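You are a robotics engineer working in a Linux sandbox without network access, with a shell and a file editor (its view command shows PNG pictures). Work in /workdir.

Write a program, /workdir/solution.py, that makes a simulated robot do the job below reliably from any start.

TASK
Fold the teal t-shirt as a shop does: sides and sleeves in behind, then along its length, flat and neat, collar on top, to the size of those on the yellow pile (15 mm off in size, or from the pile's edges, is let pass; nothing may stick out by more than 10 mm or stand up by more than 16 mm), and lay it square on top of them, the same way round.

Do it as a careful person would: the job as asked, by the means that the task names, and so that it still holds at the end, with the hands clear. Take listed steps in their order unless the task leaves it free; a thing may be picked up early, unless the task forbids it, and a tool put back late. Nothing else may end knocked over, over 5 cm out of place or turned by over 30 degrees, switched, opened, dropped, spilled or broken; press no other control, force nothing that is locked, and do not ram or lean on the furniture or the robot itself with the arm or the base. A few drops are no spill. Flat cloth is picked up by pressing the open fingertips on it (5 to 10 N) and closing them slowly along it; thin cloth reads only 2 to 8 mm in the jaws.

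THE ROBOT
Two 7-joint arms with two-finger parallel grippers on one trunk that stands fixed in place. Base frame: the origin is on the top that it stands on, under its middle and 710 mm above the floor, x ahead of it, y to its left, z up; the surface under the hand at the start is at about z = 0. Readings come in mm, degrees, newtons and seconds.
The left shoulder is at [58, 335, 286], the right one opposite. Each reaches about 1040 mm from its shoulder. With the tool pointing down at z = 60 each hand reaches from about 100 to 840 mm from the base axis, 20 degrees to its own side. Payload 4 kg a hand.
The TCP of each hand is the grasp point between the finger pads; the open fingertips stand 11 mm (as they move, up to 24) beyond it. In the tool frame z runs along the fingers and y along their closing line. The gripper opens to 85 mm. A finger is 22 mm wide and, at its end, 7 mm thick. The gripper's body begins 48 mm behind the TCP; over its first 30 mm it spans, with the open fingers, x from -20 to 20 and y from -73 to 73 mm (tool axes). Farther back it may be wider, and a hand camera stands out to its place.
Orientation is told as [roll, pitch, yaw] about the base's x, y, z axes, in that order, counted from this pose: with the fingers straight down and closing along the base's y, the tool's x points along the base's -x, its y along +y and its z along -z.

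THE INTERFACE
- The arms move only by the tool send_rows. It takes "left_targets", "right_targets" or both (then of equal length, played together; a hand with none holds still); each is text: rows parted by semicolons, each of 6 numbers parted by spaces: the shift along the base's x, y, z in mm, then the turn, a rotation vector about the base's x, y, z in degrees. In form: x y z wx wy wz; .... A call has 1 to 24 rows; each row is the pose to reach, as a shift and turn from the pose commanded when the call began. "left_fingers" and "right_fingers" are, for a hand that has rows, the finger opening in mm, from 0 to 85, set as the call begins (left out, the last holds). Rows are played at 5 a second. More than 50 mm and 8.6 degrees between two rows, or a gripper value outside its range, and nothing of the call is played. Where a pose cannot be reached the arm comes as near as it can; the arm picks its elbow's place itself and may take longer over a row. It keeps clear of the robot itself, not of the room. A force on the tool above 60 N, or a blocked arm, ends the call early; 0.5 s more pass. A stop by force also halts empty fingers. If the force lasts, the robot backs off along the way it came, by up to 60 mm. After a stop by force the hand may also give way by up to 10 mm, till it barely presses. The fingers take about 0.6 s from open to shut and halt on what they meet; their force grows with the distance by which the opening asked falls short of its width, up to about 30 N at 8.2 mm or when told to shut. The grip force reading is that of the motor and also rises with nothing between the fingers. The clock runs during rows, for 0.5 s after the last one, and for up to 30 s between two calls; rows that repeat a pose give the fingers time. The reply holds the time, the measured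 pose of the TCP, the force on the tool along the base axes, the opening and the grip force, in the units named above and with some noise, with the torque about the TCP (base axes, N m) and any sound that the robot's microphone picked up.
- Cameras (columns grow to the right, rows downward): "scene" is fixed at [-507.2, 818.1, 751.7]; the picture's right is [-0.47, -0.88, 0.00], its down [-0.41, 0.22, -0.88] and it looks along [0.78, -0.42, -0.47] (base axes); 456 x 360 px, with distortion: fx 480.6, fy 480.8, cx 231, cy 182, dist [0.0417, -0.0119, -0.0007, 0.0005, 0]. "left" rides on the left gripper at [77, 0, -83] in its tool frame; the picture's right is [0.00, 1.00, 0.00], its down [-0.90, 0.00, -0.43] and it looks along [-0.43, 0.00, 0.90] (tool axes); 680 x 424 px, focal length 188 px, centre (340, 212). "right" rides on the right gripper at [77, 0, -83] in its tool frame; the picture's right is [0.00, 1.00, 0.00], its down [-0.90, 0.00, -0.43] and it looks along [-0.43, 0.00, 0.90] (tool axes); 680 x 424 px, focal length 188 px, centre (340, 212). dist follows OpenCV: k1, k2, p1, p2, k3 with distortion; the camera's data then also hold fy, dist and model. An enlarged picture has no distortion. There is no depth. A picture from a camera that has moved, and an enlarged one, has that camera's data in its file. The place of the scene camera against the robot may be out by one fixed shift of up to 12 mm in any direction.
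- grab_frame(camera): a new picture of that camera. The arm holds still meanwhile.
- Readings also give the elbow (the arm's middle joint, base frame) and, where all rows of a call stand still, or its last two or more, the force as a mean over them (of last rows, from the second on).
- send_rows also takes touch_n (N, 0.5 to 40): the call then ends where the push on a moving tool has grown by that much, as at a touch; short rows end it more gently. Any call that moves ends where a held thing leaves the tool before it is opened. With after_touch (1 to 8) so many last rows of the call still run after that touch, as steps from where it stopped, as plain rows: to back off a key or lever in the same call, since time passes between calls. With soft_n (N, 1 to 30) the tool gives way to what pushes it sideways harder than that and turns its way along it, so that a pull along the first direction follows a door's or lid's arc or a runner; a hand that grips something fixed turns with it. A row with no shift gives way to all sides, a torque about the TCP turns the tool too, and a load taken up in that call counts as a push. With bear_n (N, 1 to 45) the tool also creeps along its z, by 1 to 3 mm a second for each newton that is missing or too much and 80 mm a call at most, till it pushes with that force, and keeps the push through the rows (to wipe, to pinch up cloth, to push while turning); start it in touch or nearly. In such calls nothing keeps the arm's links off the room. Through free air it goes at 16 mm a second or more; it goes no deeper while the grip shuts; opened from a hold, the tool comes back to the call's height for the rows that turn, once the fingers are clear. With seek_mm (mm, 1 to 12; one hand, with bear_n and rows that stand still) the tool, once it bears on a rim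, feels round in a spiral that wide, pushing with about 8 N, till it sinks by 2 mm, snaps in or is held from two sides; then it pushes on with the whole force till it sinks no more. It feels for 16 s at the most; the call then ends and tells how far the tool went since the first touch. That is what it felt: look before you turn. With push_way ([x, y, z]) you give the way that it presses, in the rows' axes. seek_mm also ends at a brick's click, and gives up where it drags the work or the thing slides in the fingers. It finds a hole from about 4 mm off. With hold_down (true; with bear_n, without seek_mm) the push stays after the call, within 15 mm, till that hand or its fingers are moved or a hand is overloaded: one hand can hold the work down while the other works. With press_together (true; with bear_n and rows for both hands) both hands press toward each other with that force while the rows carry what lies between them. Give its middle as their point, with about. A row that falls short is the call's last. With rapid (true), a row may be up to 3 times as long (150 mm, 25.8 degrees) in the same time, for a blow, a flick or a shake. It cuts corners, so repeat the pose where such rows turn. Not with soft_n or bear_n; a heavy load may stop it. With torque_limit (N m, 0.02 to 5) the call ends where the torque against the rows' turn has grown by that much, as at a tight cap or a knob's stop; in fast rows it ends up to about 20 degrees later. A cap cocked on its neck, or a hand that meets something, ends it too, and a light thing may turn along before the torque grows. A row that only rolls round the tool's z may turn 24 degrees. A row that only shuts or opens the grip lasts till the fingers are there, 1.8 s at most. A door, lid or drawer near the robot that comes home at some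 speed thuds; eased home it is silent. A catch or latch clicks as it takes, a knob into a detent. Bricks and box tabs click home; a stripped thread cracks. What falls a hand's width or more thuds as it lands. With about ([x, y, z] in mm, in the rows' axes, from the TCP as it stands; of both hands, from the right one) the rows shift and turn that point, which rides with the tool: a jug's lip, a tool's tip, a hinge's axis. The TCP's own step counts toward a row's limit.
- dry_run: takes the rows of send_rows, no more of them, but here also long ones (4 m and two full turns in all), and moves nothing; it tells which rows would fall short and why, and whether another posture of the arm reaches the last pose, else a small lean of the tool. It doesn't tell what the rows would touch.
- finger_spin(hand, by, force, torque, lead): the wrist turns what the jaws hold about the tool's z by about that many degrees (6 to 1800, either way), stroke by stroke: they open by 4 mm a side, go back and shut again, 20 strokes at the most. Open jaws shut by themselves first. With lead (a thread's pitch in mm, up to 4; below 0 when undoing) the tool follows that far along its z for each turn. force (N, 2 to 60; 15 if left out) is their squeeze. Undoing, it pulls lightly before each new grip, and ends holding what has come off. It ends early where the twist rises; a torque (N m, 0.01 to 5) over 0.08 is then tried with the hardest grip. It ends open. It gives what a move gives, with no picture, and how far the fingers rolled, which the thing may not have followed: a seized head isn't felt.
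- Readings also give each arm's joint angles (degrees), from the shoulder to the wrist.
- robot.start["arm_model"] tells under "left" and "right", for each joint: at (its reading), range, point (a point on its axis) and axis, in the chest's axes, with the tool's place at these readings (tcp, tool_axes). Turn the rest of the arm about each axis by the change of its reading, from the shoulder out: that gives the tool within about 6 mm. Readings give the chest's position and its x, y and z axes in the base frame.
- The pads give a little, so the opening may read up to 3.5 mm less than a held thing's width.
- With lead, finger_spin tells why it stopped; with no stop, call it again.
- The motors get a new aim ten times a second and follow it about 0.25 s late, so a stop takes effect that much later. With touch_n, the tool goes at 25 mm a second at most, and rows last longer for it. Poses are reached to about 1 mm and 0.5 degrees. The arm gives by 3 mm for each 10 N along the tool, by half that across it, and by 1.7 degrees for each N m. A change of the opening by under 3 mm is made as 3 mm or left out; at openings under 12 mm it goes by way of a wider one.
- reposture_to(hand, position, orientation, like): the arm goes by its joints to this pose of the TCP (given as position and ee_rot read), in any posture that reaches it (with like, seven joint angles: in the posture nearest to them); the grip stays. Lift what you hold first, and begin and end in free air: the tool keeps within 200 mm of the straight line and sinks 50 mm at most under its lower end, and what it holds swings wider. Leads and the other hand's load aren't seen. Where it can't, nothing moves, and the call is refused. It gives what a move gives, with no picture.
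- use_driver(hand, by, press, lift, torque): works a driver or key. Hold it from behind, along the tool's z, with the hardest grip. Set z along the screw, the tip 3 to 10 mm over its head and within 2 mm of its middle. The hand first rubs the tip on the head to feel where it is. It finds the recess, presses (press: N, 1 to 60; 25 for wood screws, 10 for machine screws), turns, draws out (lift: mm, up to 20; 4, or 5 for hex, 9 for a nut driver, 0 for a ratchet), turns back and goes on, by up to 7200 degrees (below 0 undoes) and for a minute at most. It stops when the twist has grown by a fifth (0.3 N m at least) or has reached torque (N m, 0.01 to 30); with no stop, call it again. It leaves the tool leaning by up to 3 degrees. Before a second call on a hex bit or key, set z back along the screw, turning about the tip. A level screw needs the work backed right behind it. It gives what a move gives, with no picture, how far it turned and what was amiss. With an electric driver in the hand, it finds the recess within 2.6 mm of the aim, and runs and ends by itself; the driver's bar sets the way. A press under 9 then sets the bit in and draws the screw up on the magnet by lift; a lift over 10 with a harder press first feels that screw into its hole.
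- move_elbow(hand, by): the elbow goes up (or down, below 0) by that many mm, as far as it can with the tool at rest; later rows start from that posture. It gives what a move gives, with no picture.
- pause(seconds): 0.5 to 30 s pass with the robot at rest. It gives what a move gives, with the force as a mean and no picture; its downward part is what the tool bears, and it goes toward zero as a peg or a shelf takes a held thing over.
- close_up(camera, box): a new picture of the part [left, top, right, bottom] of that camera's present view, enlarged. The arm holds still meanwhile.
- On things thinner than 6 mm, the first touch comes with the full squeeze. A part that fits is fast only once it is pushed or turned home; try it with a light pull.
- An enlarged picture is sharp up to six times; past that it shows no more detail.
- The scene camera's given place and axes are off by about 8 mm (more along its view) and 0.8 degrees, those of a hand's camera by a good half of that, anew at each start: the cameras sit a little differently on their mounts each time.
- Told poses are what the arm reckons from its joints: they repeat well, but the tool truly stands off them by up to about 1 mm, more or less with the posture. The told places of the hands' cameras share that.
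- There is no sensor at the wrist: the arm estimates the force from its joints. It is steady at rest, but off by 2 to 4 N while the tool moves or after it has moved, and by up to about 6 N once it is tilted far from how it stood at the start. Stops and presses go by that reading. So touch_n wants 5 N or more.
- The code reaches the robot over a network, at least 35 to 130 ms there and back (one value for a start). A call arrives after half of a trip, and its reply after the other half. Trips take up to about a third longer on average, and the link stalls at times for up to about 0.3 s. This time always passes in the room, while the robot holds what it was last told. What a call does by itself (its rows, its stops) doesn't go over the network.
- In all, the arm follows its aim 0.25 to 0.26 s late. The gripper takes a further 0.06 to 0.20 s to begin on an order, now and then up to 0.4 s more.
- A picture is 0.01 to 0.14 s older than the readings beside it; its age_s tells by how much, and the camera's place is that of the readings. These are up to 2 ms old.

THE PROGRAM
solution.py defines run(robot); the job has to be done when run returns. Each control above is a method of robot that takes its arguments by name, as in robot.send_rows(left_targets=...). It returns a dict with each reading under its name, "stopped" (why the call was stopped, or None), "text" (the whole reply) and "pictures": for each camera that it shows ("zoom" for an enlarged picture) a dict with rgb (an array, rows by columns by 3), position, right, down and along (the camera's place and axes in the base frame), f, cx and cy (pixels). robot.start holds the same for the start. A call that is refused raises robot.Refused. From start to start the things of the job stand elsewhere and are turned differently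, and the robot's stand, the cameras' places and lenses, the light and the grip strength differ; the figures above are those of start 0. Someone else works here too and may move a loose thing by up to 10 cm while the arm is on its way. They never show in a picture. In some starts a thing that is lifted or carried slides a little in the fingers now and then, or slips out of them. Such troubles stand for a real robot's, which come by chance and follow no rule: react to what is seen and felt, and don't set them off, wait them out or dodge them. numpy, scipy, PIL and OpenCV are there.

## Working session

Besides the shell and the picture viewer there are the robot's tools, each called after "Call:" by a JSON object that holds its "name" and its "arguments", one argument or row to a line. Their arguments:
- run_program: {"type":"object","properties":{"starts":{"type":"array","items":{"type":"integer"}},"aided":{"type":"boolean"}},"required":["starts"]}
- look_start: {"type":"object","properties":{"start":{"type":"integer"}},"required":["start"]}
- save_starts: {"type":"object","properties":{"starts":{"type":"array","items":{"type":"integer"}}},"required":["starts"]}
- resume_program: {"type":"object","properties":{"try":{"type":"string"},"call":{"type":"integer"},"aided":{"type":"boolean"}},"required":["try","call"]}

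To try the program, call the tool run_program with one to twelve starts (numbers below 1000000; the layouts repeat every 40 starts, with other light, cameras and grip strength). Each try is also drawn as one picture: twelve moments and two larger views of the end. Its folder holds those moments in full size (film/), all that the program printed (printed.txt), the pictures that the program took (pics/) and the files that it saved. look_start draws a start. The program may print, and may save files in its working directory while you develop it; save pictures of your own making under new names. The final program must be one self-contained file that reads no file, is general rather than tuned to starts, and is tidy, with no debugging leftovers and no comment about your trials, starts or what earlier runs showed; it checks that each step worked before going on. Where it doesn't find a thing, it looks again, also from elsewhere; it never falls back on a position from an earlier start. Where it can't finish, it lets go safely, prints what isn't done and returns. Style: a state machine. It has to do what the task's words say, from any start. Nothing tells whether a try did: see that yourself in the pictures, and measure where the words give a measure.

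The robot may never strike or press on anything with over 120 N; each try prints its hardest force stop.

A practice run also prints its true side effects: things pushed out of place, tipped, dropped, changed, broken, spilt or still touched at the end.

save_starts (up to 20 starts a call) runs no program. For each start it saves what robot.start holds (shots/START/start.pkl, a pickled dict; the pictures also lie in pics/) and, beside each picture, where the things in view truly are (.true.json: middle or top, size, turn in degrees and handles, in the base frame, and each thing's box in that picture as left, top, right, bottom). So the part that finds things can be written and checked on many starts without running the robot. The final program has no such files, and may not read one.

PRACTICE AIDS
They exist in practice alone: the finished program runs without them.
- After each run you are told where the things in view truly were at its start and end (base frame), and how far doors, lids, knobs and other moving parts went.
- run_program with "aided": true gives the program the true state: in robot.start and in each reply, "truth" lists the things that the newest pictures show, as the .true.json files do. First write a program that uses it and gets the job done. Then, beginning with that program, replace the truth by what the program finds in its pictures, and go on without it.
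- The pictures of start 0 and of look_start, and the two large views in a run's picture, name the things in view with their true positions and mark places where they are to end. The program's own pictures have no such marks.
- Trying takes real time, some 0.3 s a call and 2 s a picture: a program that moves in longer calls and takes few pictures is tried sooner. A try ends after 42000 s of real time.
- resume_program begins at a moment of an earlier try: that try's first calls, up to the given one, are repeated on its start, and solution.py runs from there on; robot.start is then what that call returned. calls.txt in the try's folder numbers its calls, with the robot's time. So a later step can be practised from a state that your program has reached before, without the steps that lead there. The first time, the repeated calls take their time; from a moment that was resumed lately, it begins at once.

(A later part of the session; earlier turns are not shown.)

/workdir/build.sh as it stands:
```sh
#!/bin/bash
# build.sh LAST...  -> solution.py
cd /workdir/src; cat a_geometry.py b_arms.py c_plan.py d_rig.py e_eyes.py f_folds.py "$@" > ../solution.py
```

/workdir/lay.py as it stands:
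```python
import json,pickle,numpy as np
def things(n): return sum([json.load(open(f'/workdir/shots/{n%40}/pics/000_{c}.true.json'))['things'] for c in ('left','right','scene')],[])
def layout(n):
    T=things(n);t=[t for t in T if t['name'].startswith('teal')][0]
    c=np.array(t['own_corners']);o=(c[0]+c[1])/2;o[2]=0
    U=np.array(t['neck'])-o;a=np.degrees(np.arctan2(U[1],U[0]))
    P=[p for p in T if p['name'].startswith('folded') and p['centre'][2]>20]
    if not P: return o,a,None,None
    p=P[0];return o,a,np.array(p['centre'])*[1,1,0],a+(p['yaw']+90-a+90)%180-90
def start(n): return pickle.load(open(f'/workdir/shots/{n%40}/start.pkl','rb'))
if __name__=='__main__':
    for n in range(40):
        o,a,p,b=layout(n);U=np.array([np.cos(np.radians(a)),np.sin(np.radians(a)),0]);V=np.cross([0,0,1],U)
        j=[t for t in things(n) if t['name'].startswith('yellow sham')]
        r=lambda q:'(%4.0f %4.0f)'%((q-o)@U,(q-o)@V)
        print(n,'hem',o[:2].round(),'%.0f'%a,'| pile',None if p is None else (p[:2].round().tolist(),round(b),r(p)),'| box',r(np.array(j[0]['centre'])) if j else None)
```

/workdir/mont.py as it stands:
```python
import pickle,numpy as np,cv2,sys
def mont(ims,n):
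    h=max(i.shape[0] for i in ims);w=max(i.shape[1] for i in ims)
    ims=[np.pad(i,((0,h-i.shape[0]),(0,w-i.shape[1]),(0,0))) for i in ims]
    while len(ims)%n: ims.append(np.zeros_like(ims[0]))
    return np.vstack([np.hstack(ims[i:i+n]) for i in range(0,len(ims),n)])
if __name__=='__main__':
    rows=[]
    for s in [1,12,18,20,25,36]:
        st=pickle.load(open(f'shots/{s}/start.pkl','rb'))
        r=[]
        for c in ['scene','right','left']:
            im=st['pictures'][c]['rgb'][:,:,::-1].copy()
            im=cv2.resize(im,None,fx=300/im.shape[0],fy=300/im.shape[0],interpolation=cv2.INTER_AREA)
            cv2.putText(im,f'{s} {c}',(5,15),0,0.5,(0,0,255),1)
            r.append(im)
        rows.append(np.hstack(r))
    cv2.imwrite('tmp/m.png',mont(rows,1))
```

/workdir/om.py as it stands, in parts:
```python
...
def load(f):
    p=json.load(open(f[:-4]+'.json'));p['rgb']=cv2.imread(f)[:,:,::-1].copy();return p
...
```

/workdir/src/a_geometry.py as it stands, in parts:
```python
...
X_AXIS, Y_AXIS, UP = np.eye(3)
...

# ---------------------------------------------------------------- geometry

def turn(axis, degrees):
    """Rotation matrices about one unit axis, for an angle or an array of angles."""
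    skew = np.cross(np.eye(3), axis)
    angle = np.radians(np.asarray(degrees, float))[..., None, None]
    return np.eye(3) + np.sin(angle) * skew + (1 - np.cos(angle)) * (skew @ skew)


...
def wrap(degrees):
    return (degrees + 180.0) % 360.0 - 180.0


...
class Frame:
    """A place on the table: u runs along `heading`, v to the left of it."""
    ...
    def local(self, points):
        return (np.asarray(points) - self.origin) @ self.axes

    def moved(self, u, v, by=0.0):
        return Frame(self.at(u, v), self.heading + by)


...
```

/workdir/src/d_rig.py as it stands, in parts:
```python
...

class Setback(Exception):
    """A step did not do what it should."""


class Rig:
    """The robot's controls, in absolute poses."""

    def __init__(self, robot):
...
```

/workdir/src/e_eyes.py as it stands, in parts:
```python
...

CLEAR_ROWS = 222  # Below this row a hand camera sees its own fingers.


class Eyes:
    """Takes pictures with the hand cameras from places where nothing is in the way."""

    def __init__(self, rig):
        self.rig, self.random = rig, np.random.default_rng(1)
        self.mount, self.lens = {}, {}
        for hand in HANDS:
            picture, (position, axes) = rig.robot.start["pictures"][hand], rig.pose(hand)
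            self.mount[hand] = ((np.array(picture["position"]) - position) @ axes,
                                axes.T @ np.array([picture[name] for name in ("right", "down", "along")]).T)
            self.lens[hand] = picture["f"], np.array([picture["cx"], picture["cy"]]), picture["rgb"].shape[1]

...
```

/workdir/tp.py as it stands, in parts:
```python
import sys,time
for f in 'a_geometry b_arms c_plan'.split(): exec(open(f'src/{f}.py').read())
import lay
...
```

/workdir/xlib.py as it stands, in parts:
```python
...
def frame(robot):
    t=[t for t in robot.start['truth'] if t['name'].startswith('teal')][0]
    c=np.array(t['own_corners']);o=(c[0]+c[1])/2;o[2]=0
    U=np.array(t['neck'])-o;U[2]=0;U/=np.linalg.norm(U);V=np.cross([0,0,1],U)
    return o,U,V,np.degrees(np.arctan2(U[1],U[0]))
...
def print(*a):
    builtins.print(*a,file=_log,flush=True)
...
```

```bash
cd /workdir/src; cat > e_see.py <<'E'


# ---------------------------------------------------------------- reading pictures

def mirrored(half):
    """A whole outline from its left half, counter-clockwise in (u, v)."""
    half = np.array(half, float)
    return np.vstack([half * [1, -1], half[::-1]])


# Outlines with u from the hem edge toward the collar.
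SHIRT = mirrored([(0, 148.5), (231, 150.5), (217, 187), (296, 236), (335, 179), (352, 146),
                  (388, 60), (397, 50), (389, 38), (383.5, 10)])
PILE = mirrored([(0, 20), (4, 55), (10, 76), (21, 83), (156, 85), (168, 78), (180, 55), (189, 45), (183, 18)])
PILE_TOP, PILE_RIM = 41.0, 30.0
CLEAR_ROWS = 222  # Below this row a hand camera sees its own fingers.


class View:
    """A picture, with the means to lay it flat on a level plane."""

    def __init__(self, picture, correction=np.zeros(6), clear_slope=np.inf):
        self.told = np.array(picture["position"], float), np.array([picture[n] for n in ("right", "down", "along")]).T
        self.eye, self.axes = self.corrected(correction)
        self.focal = np.array([picture["f"], picture.get("fy", picture["f"])])
        self.centre = np.array([picture["cx"], picture["cy"]])
        self.radial = picture.get("dist", [0, 0])[:2]
        self.clear_slope = clear_slope
        self.rgb = cv2.GaussianBlur(np.asarray(picture["rgb"], np.float32), (0, 0), 0.7)

    def corrected(self, correction):
        """The camera's place and axes, given its shift and turn on the mount."""
        eye, axes = self.told
        return eye + axes @ correction[:3], axes @ Rotation.from_rotvec(correction[3:], degrees=True).as_matrix()

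    def project(self, points):
        """Pixels of points, and whether they are in clear sight."""
        rays = (points - self.eye) @ self.axes
        slope = rays[..., :2] / np.maximum(rays[..., 2:], 1)
        square = np.minimum((slope ** 2).sum(-1, keepdims=True), 1)
        pixels = self.centre + self.focal * slope * (1 + self.radial[0] * square + self.radial[1] * square ** 2)
        steep = self.eye[2] - points[..., 2] > 0.3 * np.linalg.norm(rays, axis=-1)
        inside = ((pixels > 1) & (pixels < np.array(self.rgb.shape[1::-1]) - 2)).all(-1)
        return pixels, inside & steep & (rays[..., 2] > 1) & (slope[..., 1] < self.clear_slope)

    def shades(self, points):
        """How teal and how yellow a grid of points looks, and which of them are in sight."""
        pixels, seen = self.project(points)
        red, green, blue = np.moveaxis(cv2.remap(self.rgb, pixels.astype(np.float32), None, cv2.INTER_LINEAR), -1, 0)
        light = (red + green + blue) / 3 + 8
        teal, yellow = ((green + blue) / 2 - red) / light, (green - blue) / light
        return {"teal": np.where(np.abs(yellow) < 0.17, teal, np.minimum(teal, 0.1)),
                "yellow": np.where(np.abs(red - green - 0.3 * light) < 0.3 * light, yellow, np.minimum(yellow, 0.3)),
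                "seen": seen}


class Colour:
    """The shade that marks a cloth: `sure` inside it, `edge` on its outline, `bare` beside it."""

    def __init__(self, name, sure, edge, bare):
        self.name, self.sure, self.edge, self.bare = name, sure, edge, bare


TEAL, YELLOW = Colour("teal", 0.27, 0.11, -0.14), Colour("yellow", 0.5, 0.45, 0.36)


class Sheet:
    """A level grid of points in a frame."""

    def __init__(self, frame, low, high, z, pitch):
        self.frame, self.low, self.z, self.pitch = frame, np.array(low, float), z, pitch
        self.u, self.v = np.meshgrid(*(np.arange(a, b, pitch) for a, b in zip(low, high)), indexing="ij")
        self.points = frame.at(self.u, self.v, z)

    def at(self, rows, columns):
        return self.frame.at(self.low[0] + self.pitch * rows, self.low[1] + self.pitch * columns, self.z)


def evidence(views, sheet, colour):
    """+1 where any view shows the cloth, below 0 where they show something else, 0 where unknown."""
    shades = [view.shades(sheet.points) for view in views]
    cloth = np.any([shade["seen"] & (shade[colour.name] > colour.sure) for shade in shades], 0)
    bare = np.any([shade["seen"] & (shade[colour.name] < colour.bare) for shade in shades], 0)
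    cloth = ndimage.binary_fill_holes(ndimage.binary_opening(cloth, iterations=2))
    return np.where(cloth, 1.0, -0.4 * bare).astype(np.float32)


def best_match(votes, sheet, shape):
    """The place of a shape that agrees best with the votes, and the share of it that is seen there."""
    middle = (shape.min(0) + shape.max(0)) / 2
    half = int(np.linalg.norm(shape - middle, axis=1).max() / sheet.pitch) + 7
    padded, best = np.pad(votes, half), (-np.inf,)
    for heading in range(-180, 180, 5):
        corners = (shape - middle) @ turn(UP, heading)[:2, :2].T / sheet.pitch + half
        inside = cv2.fillPoly(np.zeros((2 * half + 1,) * 2, np.uint8), [np.round(corners[:, ::-1]).astype(np.int32)], 1)
        stencil = (1.6 * inside - 0.6 * cv2.dilate(inside, np.ones((11, 11), np.uint8))).astype(np.float32)
        _, score, _, (column, row) = cv2.minMaxLoc(cv2.matchTemplate(padded, stencil, cv2.TM_CCORR))
        if score > best[0]:
            window = padded[row:row + 2 * half + 1, column:column + 2 * half + 1]
            best = score, Frame(sheet.at(row, column), heading).moved(*-middle), (window[inside > 0] > 0).mean()
    return best[1:]


def trace(view, sheet, colour):
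    """The outline of the largest patch of a colour, and whether all of it is in sight."""
    shade = view.shades(sheet.points)
    patches, count = ndimage.label(ndimage.binary_opening(shade["seen"] & (shade[colour.name] > colour.edge), iterations=2))
    weights = ndimage.sum(shade[colour.name] > colour.sure, patches, range(count + 1))[1:]
    if not count or weights.max() * sheet.pitch ** 2 < 4000:
        return np.zeros((0, 3)), False
    patch = (patches == 1 + np.argmax(weights)).astype(np.uint8)
    columns, rows = max(cv2.findContours(patch, cv2.RETR_EXTERNAL, cv2.CHAIN_APPROX_NONE)[0], key=len)[::2, 0].T
    clear = ndimage.binary_erosion(shade["seen"], iterations=3)[rows, columns]
    return sheet.at(rows[clear], columns[clear]), clear.mean() > 0.97


def distances(points, shape):
    """Signed distances of (u, v) points from a shape's outline, outside being positive."""
    sides = np.roll(shape, -1, 0) - shape
    offsets = points[:, None, :2] - shape
    offsets = offsets - np.clip((offsets * sides).sum(-1) / (sides ** 2).sum(-1), 0, 1)[..., None] * sides
    nearest = np.linalg.norm(offsets, axis=-1).argmin(1)
    offset, side = offsets[np.arange(len(points)), nearest], sides[nearest]
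    return np.linalg.norm(offset, axis=1) * np.sign(offset[:, 0] * side[:, 1] - offset[:, 1] * side[:, 0])


def fit_shape(outline, frame, shape):
    """The frame near `frame` in which a shape lies on an outline, and the share of the outline that fits."""
    pivot = frame.moved(shape[:, 0].mean(), 0)

    def place(numbers):
        return pivot.moved(*numbers).moved(-shape[:, 0].mean(), 0)

    numbers = np.zeros(3)
    for loss, scale in (("soft_l1", 8), ("cauchy", 2)):
        numbers = optimize.least_squares(lambda x: distances(place(x).local(outline), shape), numbers,
                                         loss=loss, f_scale=scale, diff_step=1e-3, x_scale=[3, 3, 1]).x
    return place(numbers), np.mean(np.abs(distances(place(numbers).local(outline), shape)) < 5)


def calibrate(sightings, frame):
    """A camera's shift and turn on its mount, and the flat shirt's frame, from (view, outline) pairs."""
    rays = [(outline[::3] - view.eye) @ view.axes for view, outline in sightings]

    def misfit(numbers):
        errors = [numbers[3:] / [3, 3, 3, 0.3, 0.3, 0.3]]
        for (view, outline), own in zip(sightings, rays):
            eye, axes = view.corrected(numbers[3:])
            ways = own @ axes.T
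            points = eye + ways * (outline[0, 2] - eye[2]) / ways[:, 2:]
            errors.append(0.4 * np.clip(distances(frame.moved(*numbers[:3]).local(points), SHIRT), -25, 25))
        return np.concatenate(errors)

    numbers = optimize.least_squares(misfit, np.full(9, 0.01), loss="soft_l1").x
    return numbers[3:], frame.moved(*numbers[:3])


def edge_line(points, side, low, high):
    """Offset and slope of one side's edge between u = `low` and `high`, for (u, v) points."""
    middle = (points[:, 1].min() + points[:, 1].max()) / 2
    edge = points[(points[:, 0] > low) & (points[:, 0] < high) & (side * (points[:, 1] - middle) > 0)]
    if len(edge) < 10:
        raise Setback("an edge of the shirt is out of sight")
    return optimize.least_squares(lambda x: x[0] + x[1] * edge[:, 0] - edge[:, 1], [np.median(edge[:, 1]), 0],
                                  loss="cauchy", f_scale=2, x_scale=[100, 1]).x
E
python3 - <<'E'
s=open('e_eyes.py').read().replace("CLEAR_ROWS = 222  # Below this row a hand camera sees its own fingers.\n\n\n","");open('e_eyes.py','w').write(s)
s=open('d_rig.py').read().replace('''class Setback(Exception):
    """A step did not do what it should."""


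''','');open('d_rig.py','w').write(s)
s=open('a_geometry.py').read().replace('''

# ---------------------------------------------------------------- geometry''','''

class Setback(Exception):
    """A step did not do what it should."""


# ---------------------------------------------------------------- geometry''');open('a_geometry.py','w').write(s)
E
cd /workdir; sed -i 's/d_rig.py e_eyes.py/d_rig.py e_see.py e_eyes.py/' build.sh
cat > tv.py <<'E'
import glob,pickle,time,sys
for f in 'a_geometry e_see'.split(): exec(open(f'src/{f}.py').read())
import lay
SL=(CLEAR_ROWS-212)/188
err=lambda f,g:np.r_[g.local(f.origin)[:2],wrap(f.heading-g.heading)].round(1)
if sys.argv[1]=='coarse':
  for n in range(40):
    st=lay.start(n);o,a,p,b=lay.layout(n);V=[View(st['pictures'][c],clear_slope=np.inf if c=='scene' else SL) for c in ('scene','left','right')]
    t=time.time();sh=Sheet(Frame((0,0),0),(-450,-650),(950,950),3,6);f,s=best_match(evidence(V,sh,TEAL),sh,SHIRT)
    sh=Sheet(Frame((0,0),0),(-450,-650),(950,950),30,6);g,s2=best_match(evidence(V,sh,YELLOW),sh,PILE)
    print(n,'shirt',err(f.moved(200,0),Frame(o,a).moved(200,0)),'%.2f'%s,'pile',err(g.moved(98,0),Frame(p,b)) if p is not None else g.at(98,0).round(),'%.2f'%s2,'%.1fs'%(time.time()-t))
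else:
  for d in sorted(glob.glob('runs/010_*')):
    n=int(d.split('start')[-1]);o,a,p,b=lay.layout(n);T=Frame(o,a);L=lambda k:pickle.load(open(glob.glob(d+'/v%02d_*'%k)[0],'rb'))
    out=''
    for ks in ((1,3),(5,7)):
        S=[]
        for k in ks:
            v=View(L(k)['pic'],clear_slope=SL+.05);ol,whole=trace(v,Sheet(T,(-60,-300),(460,300),3,1),TEAL);f,q=fit_shape(ol,T.moved(15,-12,6),SHIRT);S.append((v,ol))
            out+=' %s %.2f%s'%(err(f.moved(200,0),T.moved(200,0)),q,'' if whole else '!')
        c,f=calibrate(S,f);out+=' => %s |'%err(f.moved(200,0),T.moved(200,0))
    r=L(9);assert r['hand']=='left'
    for cc in (np.zeros(6),c):
        v=View(r['pic'],cc);P=Frame(p,b).moved(-98,0);ol,whole=trace(v,Sheet(P,(-60,-150),(260,150),30,1),YELLOW);g,q=fit_shape(ol,P.moved(10,10,8),PILE)
        out+=' pile %s %.2f'%(err(g.moved(98,0),Frame(p,b)),q)
    print(n,out.replace('  ',' '),c.round(1))
E
python3 tv.py coarse; python3 tv.py fine
```

```text
0 shirt [-1.6  4.5 -0.2] 0.93 pile [-2.4 -1.3 -5. ] 0.93 0.8s
1 shirt [0.  1.5 1.7] 0.94 pile [  1.9 -16.1  -1. ] 0.97 0.8s
2 shirt [-1.2  4.2  1. ] 0.98 pile [ 9.6  3.7 -2. ] 0.98 0.5s
3 shirt [-18.9   9.5   1. ] 0.98 pile [-0.9 -7.7  2. ] 0.89 0.6s
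4 shirt [-1.3  6.5  1.8] 0.98 pile [ 8.8  2.8 86. ] 0.29 0.5s
5 shirt [0.3 4.3 0.7] 0.91 pile [11.1 -4.2 88. ] 0.98 0.5s
6 shirt [ 5.4  0.7 -0.3] 0.99 pile [  6.8 -10.4   9. ] 0.50 0.5s
7 shirt [ 4.5 -0.2  1. ] 0.95 pile [-11.6  -7.4 158. ] 0.97 0.5s
8 shirt [0.6 2.1 1. ] 0.91 pile [  1.8 -15.6   7. ] 0.78 0.4s
9 shirt [ 9.9 -6.5  0.4] 0.97 pile [  8.7 -12.3   0. ] 0.98 0.5s
10 shirt [-5.5 -0.2  0.4] 0.93 pile [-19.9 -15.3 175. ] 0.98 0.6s
11 shirt [-0.5 -3.8 -0.7] 0.92 pile [  0.  -11.7  -2. ] 0.94 0.8s
12 shirt [-11.5   0.9   1. ] 0.97 pile [-7.1 -8.2  5. ] 0.84 0.8s
13 shirt [9.3 6.7 1.6] 0.95 pile [  18.4  -25.6 -111. ] 0.17 0.8s
14 shirt [ 4.5 -0.2  1. ] 0.93 pile [  9.8 -12.7  89. ] 0.94 0.8s
15 shirt [ -7.8 -10.2  -1.3] 0.99 pile [-4.3 -3.3  5. ] 0.86 0.8s
16 shirt [ 0.1 11.2 -0.7] 0.99 pile [  7.3  -0.8 -20. ] 0.24 0.8s
17 shirt [9.9 4.4 0.7] 0.94 pile [  9.  -14.7  -1. ] 0.90 0.5s
18 shirt [-1.5  2.9 -0.1] 0.70 pile [-12.7 -12.2   0. ] 0.93 0.4s
19 shirt [13.6 -1.5  2.5] 0.97 pile [ 3.6 -7.6 -5. ] 0.90 0.6s
20 shirt [5.6 4.6 0.9] 0.97 pile [-34. 218.   0.] 0.51 0.7s
21 shirt [23.3  8.5 -3.4] 0.89 pile [23.5  3.2 -1. ] 0.99 0.8s
22 shirt [-1.5 14.   1.2] 0.97 pile [10.2 -4.5  1. ] 0.44 0.6s
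23 shirt [ 4.1 -1.1 -2.2] 0.94 pile [-81. 170.   0.] 0.41 0.8s
24 shirt [-2.2 -9.7  1. ] 0.96 pile [ -5.6 -27.7 -98. ] 0.99 0.8s
25 shirt [-11.3   6.4  -1.6] 0.87 pile [-7.5  6.2 -1. ] 0.97 0.8s
26 shirt [ 4.5  1.8 -0.3] 0.95 pile [ 378.8 -632.6  -31. ] 0.23 0.8s
27 shirt [1.5 4.  1.9] 0.95 pile [ 0.8 -2.5 -3. ] 0.82 0.8s
28 shirt [-8.8  8.3 -0.7] 0.67 pile [ -0.3 -18.8  -3. ] 0.94 0.7s
29 shirt [12.1 24.6  0.4] 0.83 pile [ -2.4   2.2 -95. ] 0.97 0.5s
30 shirt [ 6.2  4.4 -1.2] 0.99 pile [   4.5    2.4 -101. ] 0.93 0.8s
31 shirt [10.4 -8.1 -1. ] 0.99 pile [  7.8 -11.2  91. ] 0.41 0.8s
32 shirt [ 0.   7.7 -0.2] 0.81 pile [-5.4  3.3  2. ] 0.95 0.8s
33 shirt [ 0.5 -1.8 -0.4] 0.91 pile [12.1 -8.2 -3. ] 0.39 0.8s
34 shirt [2.  1.  2.2] 0.94 pile [  5.5 -18.6 -94. ] 0.71 0.8s
35 shirt [-14.1  18.2   0.7] 0.99 pile [35.9 -9.6 78. ] 0.70 0.5s
36 shirt [ 0.7 -7.2 -1.6] 0.92 pile [  2.9 -31.5  12. ] 0.40 0.8s
37 shirt [0.9 6.  1. ] 0.88 pile [ -5.2  -8.9 177. ] 0.93 0.5s
38 shirt [-4.8  5.2  1. ] 0.98 pile [ 11.4 -13.8 -86. ] 0.71 0.8s
39 shirt [ -3.1 -24.2  -0.7] 0.99 pile [ 2.3  0.5 -5. ] 0.35 0.8s
105  [-4.9 1.2 -0.1] 1.00 [ 6.8 -0.7 0. ] 1.00 => [0.8 0.9 0.1] | [5.6 9.3 0.2] 1.00 [-3.1 -8.8 0.1] 1.00 => [0.9 0.7 0.3] | pile [-5.1 4.9 -0.3] 1.00 pile [ 1.8 0. -0.2] 1.00 [-4.8 -2.7 -4.3  0.1 -0.3 -0.3]
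22  [ 1. -9.8 -0.3] 0.90! [ 1.2 9.1 -0.2] 0.73 => [-0.8 0.8 -0.1] | [-8.1 -3.7 -0.1] 0.59 [-0.3 3.7 0.3] 0.59 => [-0.9 0.9 0.1] | pile [ 2.  4.6 -1.8] 0.80 pile [ 0.7 -0.9 -0.7] 1.00 [  1.8  -0.5 -11.7  -0.1  -0.1  -0.2]
3  [-0.7 -5.6 -0.3] 0.99 [ 4.  4.1 -0.3] 0.99 => [-0.5 0.1 -0.5] | [3.6 0.6 0.4] 1.00 [-2.3 -1.1 0.4] 1.00 => [0.5 0.1 0.4] | pile [ 1.1 -2.9 -0.8] 1.00 pile [ 1.2 -0.8 -0.8] 1.00 [-0.9  0.7  0.3 -0.2  0.2  0.1]
39  [6.7 4.8 0.3] 1.00 [-3.  5.3 0.4] 1.00 => [1.1 0.2 0.2] | [ 5.4 -5.  0.3] 1.00 [-2.8 6.4 0.3] 1.00 => [0.7 0.3 0.3] | pile [-3.1 -4.4 -0. ] 1.00 pile [ 1.7 -1.4 -0. ] 1.00 [-3.   2.4  0.1 -0.2 -0.2 -0.2]
40  [ 1.1 6.8 -0.5] 0.97 [-3.3 -2.3 0.1] 0.73 => [ 0.4 -0.6 -0.4] | [-2.2 -0.9 0.1] 1.00 [ 2.3 -0.8 0.1] 1.00 => [ 0.1 -0.7 0.2] | pile [ 1.3 -0.4 -0.1] 1.00 pile [ 1.9 -1.6 -0.1] 1.00 [-1.5  0.8 -0.7  0.3  0.2  0. ]
47  [ 8.2 -1.6 -0.2] 0.98 [ 0.6 8.3 -0.1] 0.98 => [-0.7 0.2 -0.1] | [0.7 1.2 0. ] 1.00 [ 0.3 -2.1 0. ] 1.00 => [ 0.7 -0.5 0. ] | pile [ 1.7 -1.6 -0.2] 1.00 pile [ 0.6 -1.8 -0.4] 1.00 [-0.4  0.6 -2.7 -0.1  0.3  0.1]
514  [-1.2 3.7 -0.3] 0.99 [ 2.6 -2.6 -0.2] 0.99 => [ 0.1 0.7 -0.4] | [ 4.3 4.1 -0.2] 1.00 [-4.2 -3.3 -0.2] 1.00 => [ 0.5 0.5 -0.1] | pile [-2.2 -3.1 -0.8] 1.00 pile [ 2. -0.9 -1.1] 1.00 [-0.9 -1.5 -4.8  0.2 -0.2 -0.2]
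52  [1.6 4.8 0. ] 0.59 [-9.2 -1.  0.1] 0.77 => [-1.3 0. -0.1] | [-2.3 -2.4 0.8] 1.00 [-1.8 4.6 0.6] 1.00 => [-2.5 1.8 0.8] | pile [2.3 3.5 0.5] 1.00 pile [1.2 1.4 0.5] 1.00 [ 0.9 -1.8 -3.7 -0.3 -0.4 -0.3]
53  [-1.9 0.9 -0.7] 1.00 [ 2.1 -0.1 -0.7] 1.00 => [-0.1 -0.1 -0.9] | [7. 4.7 0.3] 0.97! [-5.3 -3.  0.3] 0.97 => [-0.2 0.  0.4] | pile [ 5.2 -7. -1.1] 0.97 pile [ 1.1 -0.7 -0.8] 1.00 [ 1.5  1.9  7.2 -0.3  0.1 -0.2]
6  [-1.8 1.8 -0.6] 0.99 [-1.3 -2.6 -0.7] 0.99 => [-1.5 0.1 -0.7] | [-4.1 -3.1 0.3] 0.70 [-1.3 5.1 0.1] 0.62 => [-0. -0.9 0. ] | pile [-1.  0.2 -0.2] 1.00 pile [ 1.8 -0.8 -0.6] 1.00 [-1.6  2.2 -9.1  0.  -0.1 -0. ]
66  [-1.5 -0.3 -0.3] 1.00 [-0.4 -1.2 -0.3] 1.00 => [-1. -0.7 -0.5] | [3.2 4.7 0.2] 1.00 [-5.9 -3.8 0.2] 1.00 => [-0.8 0.1 0.3] | pile [ 3.7 -6. -0.5] 1.00 pile [ 0.4 -1. -0.5] 1.00 [ 2.7  4.7  1.  -0.   0.2 -0. ]
67  [ 0.9 -7.8 -0.1] 1.00 [0.1 8.5 0. ] 1.00 => [ 0.6 0.4 -0.1] | [ 2.8 -6.5 0.4] 1.00 [-0.1 7.9 0.5] 1.00 => [1.1 0.8 0.4] | pile [-3.5 0.5 0.2] 1.00 pile [ 2.1 0.1 -0. ] 1.00 [-1.9  0.3 -1.  -0.1 -0.5 -0.2]
```

```bash
cd /workdir; cat > ts.py <<'E'
import glob,pickle,time,sys,re
for f in 'a_geometry e_see'.split(): exec(open(f'src/{f}.py').read())
import lay
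SL=(CLEAR_ROWS-212)/188
for d in sorted(glob.glob('runs/010_*'),key=lambda d:int(d.split('start')[-1])//40%2):
    n=int(d.split('start')[-1]);o,a,p,b=lay.layout(n);T=Frame(o,a);L=lambda k:pickle.load(open(glob.glob(d+'/v%02d_*'%k)[0],'rb'));C={}
    for h,ks in (('right',(1,3)),('left',(5,7))):
        S=[]
        for k in ks:
            v=View(L(k)['pic'],clear_slope=SL+.05);S.append((v,trace(v,Sheet(T,(-60,-300),(460,300),3,1),TEAL)[0]))
        C[h]=calibrate(S,T)[0]
    r=L(10);v=View(r['pic'],C[r['hand']],SL+.1);ol,w=trace(v,Sheet(T,(-80,-400),(480,330),3,1.5),TEAL)
    q=T.local(ol);g=T.moved(0,q[:,1].max()-236);g,fit=fit_shape(ol[g.local(ol)[:,1]>-20],g,SHIRT)
    ol,w=trace(v,Sheet(T,(-80,-400),(480,330),9,1.5),TEAL);e1=edge_line(g.local(ol),-1,20,200)
    r=L(12);v=View(r['pic'],C[r['hand']],SL+.1);ol,w=trace(v,Sheet(g,(-80,-300),(480,330),9,1),TEAL);q=g.local(ol)
    R,Lf=edge_line(q,-1,20,350),edge_line(q,1,20,350);at=lambda e,u:e[0]+e[1]*u
    t=[t for t in r['truth'] if t['name'].startswith('teal')][0];nk=g.local(t['neck'])
    print('%3d k%d shift %s fit %.2f crease1 %4.0f %4.0f | R %4.0f %4.0f  L %4.0f %4.0f  W %4.0f %4.0f  neck-mid %3.0f u %4.0f %4.0f'%(n,n//40%2,np.r_[T.local(g.origin)[:2],g.heading-a].round(),fit,at(e1,22),at(e1,345),at(R,22),at(R,345),at(Lf,22),at(Lf,345),at(Lf-R,22),at(Lf-R,345),nk[1]-at((R+Lf)/2,385),q[:,0].min(),q[:,0].max()))
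E
python3 ts.py; python3 vw.py 6 1.6 halfz '010_*'
```

```text
  6 k0 shift [   0. -106.   -2.] fit 0.95 crease1  -64  -61 | R   -6  -13  L  135  130  W  141  142  neck-mid -10 u   -1  389
 22 k0 shift [ -1. -45.  -1.] fit 0.97 crease1  -59  -63 | R  -11   -5  L  135  131  W  146  136  neck-mid -20 u    2  392
105 k0 shift [  1. -43.  -1.] fit 0.96 crease1  -60  -60 | R  -27   -8  L  131  137  W  158  145  neck-mid -15 u    3  399
  3 k0 shift [   1. -109.   -1.] fit 0.99 crease1  -58  -59 | R   -6   -4  L  139  129  W  145  134  neck-mid -17 u    2  391
 39 k0 shift [  1. -45.  -1.] fit 0.96 crease1  -61  -61 | R  -17  -12  L  130  132  W  147  145  neck-mid -11 u    2  393
514 k0 shift [  0. -43.  -2.] fit 1.00 crease1  -61  -65 | R  -28  -10  L  131  135  W  159  144  neck-mid -13 u    1  395
 40 k1 shift [ -3. -57.   0.] fit 1.00 crease1  -53  -63 | R  -15  -22  L  133  132  W  148  154  neck-mid  -6 u    2  391
 52 k1 shift [  1. -48.  -1.] fit 0.90 crease1  -60  -59 | R  -17  -17  L  125  127  W  142  145  neck-mid  -5 u   -1  394
 53 k1 shift [ -2. -40.  -3.] fit 0.96 crease1  -61  -61 | R  -24  -27  L  130  131  W  154  158  neck-mid  -6 u    2  392
 67 k1 shift [  0. -46.  -1.] fit 0.99 crease1  -60  -59 | R  -24  -15  L  133  131  W  157  146  neck-mid -11 u   -0  391
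 47 k1 shift [  -2. -122.    1.] fit 0.86 crease1  -53  -57 | R  -15  -18  L  133  134  W  148  152  neck-mid  -7 u    2  391
 66 k1 shift [   0. -108.   -2.] fit 0.98 crease1  -62  -63 | R  -30  -28  L  135  129  W  165  157  neck-mid  -6 u    2  390
```

View /workdir/tmp/m.png

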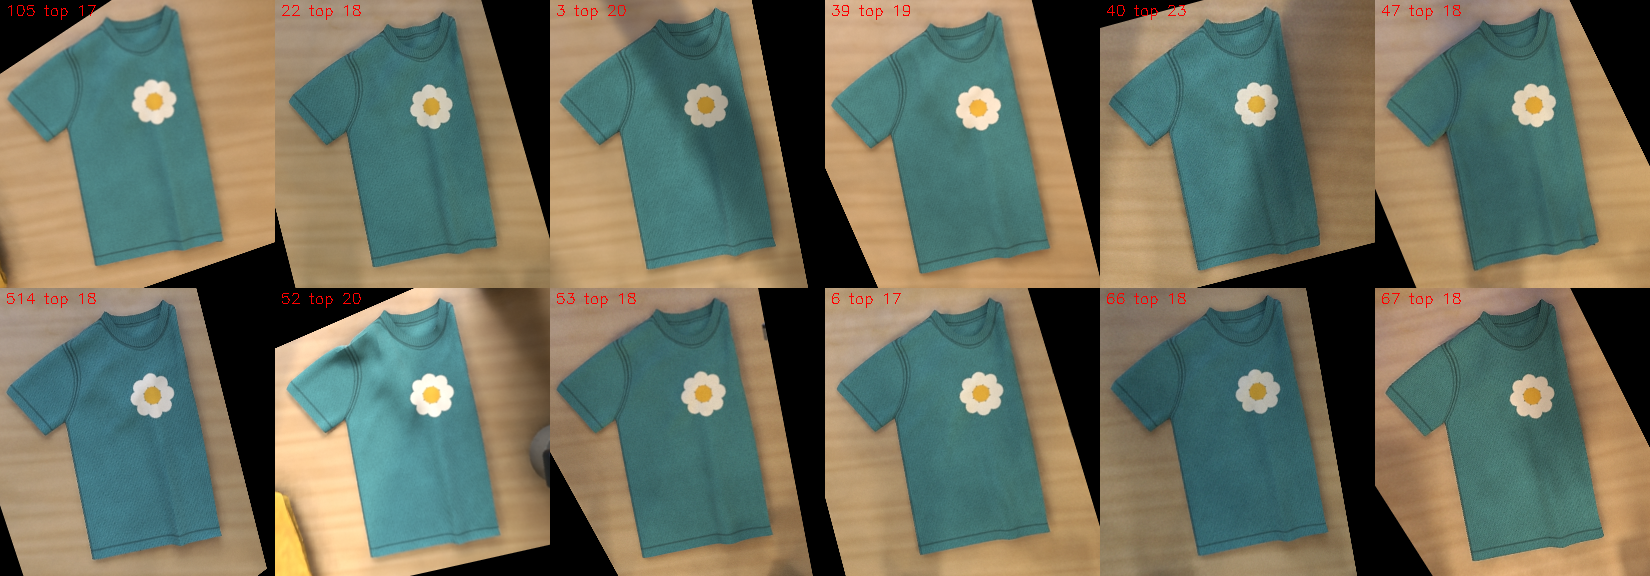

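```bash
cd /workdir; for s in 3 47 6 39 40 67 105; do echo == $s; grep -A6 "^plan length" runs/010_start$s/log.txt | sed -n '4p;6,7p' | sed "s/ J .*//"; done
```

```text
== 3
     right [361.9, 156.5, 149.6] [-0.5, 38.5, -89.6] F [2.6, -2.2, 1.4] op 24.4
     left [360.7, 296.8, 28.3] [0.3, -1.6, -89.1] F [-0.1, -0.2, 7.2] op 6.0
     right [361.6, 165.6, 25.8] [0.0, 38.5, -89.3] F [2.2, -3.5, 5.3] op 0.0
== 47
     right [361.5, 203.7, 149.6] [0.2, 46.1, -86.6] F [-0.1, -1.3, 1.6] op 23.9
     left [354.3, 343.9, 28.6] [0.1, 0.8, -86.7] F [1.1, -0.1, 6.9] op 6.7
     right [361.0, 215.5, 27.8] [0.2, 46.2, -86.6] F [-1.9, -3.6, 6.3] op 0.0
== 6
     right [355.2, 151.3, 149.8] [0.1, 44.7, -89.4] F [-0.4, 2.4, -0.8] op 24.3
     left [354.4, 291.0, 28.6] [0.3, 2.0, -89.7] F [0.4, 0.4, 6.0] op 5.7
     right [356.8, 165.1, 28.3] [0.4, 45.1, -89.2] F [-0.6, -0.9, 8.5] op 4.9
== 39
     right [384.4, 211.6, 149.6] [-0.2, 44.4, -81.0] F [2.5, -0.3, 2.2] op 24.1
     left [362.6, 350.0, 27.9] [-0.1, 0.8, -81.2] F [-2.0, 1.0, 6.9] op 5.3
     right [383.4, 221.5, 29.0] [0.1, 44.6, -80.9] F [1.9, -1.2, 8.0] op 2.3
== 40
     right [402.3, 163.4, 149.9] [0.0, -37.1, 99.9] F [-0.9, 0.2, 2.1] op 23.9
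     left [379.5, 301.3, 29.4] [0.2, 3.9, -80.6] F [-1.4, 0.6, 7.1] op 5.2
     right [402.4, 170.9, 28.9] [-0.4, -37.4, 99.8] F [-0.1, 0.3, 9.1] op 2.9
== 67
     right [366.8, 62.2, 150.0] [0.0, 23.4, -93.4] F [1.7, 0.2, 3.2] op 23.9
     left [376.0, 201.8, 28.4] [0.3, -3.5, -93.3] F [0.0, 1.8, 7.3] op 6.0
     right [367.7, 66.0, 26.5] [0.0, 23.5, -93.3] F [0.1, -2.9, 6.3] op 2.8
== 105
     right [584.5, 45.0, 149.2] [0.0, -2.3, -179.8] F [0.1, 0.7, -0.9] op 23.7
     left [446.0, 43.3, 28.1] [-0.3, -6.3, 0.5] F [0.8, -1.4, 7.1] op 6.4
     right [585.6, 47.8, 26.2] [-0.4, -2.1, -179.7] F [-1.3, 1.8, 7.3] op 3.5
```

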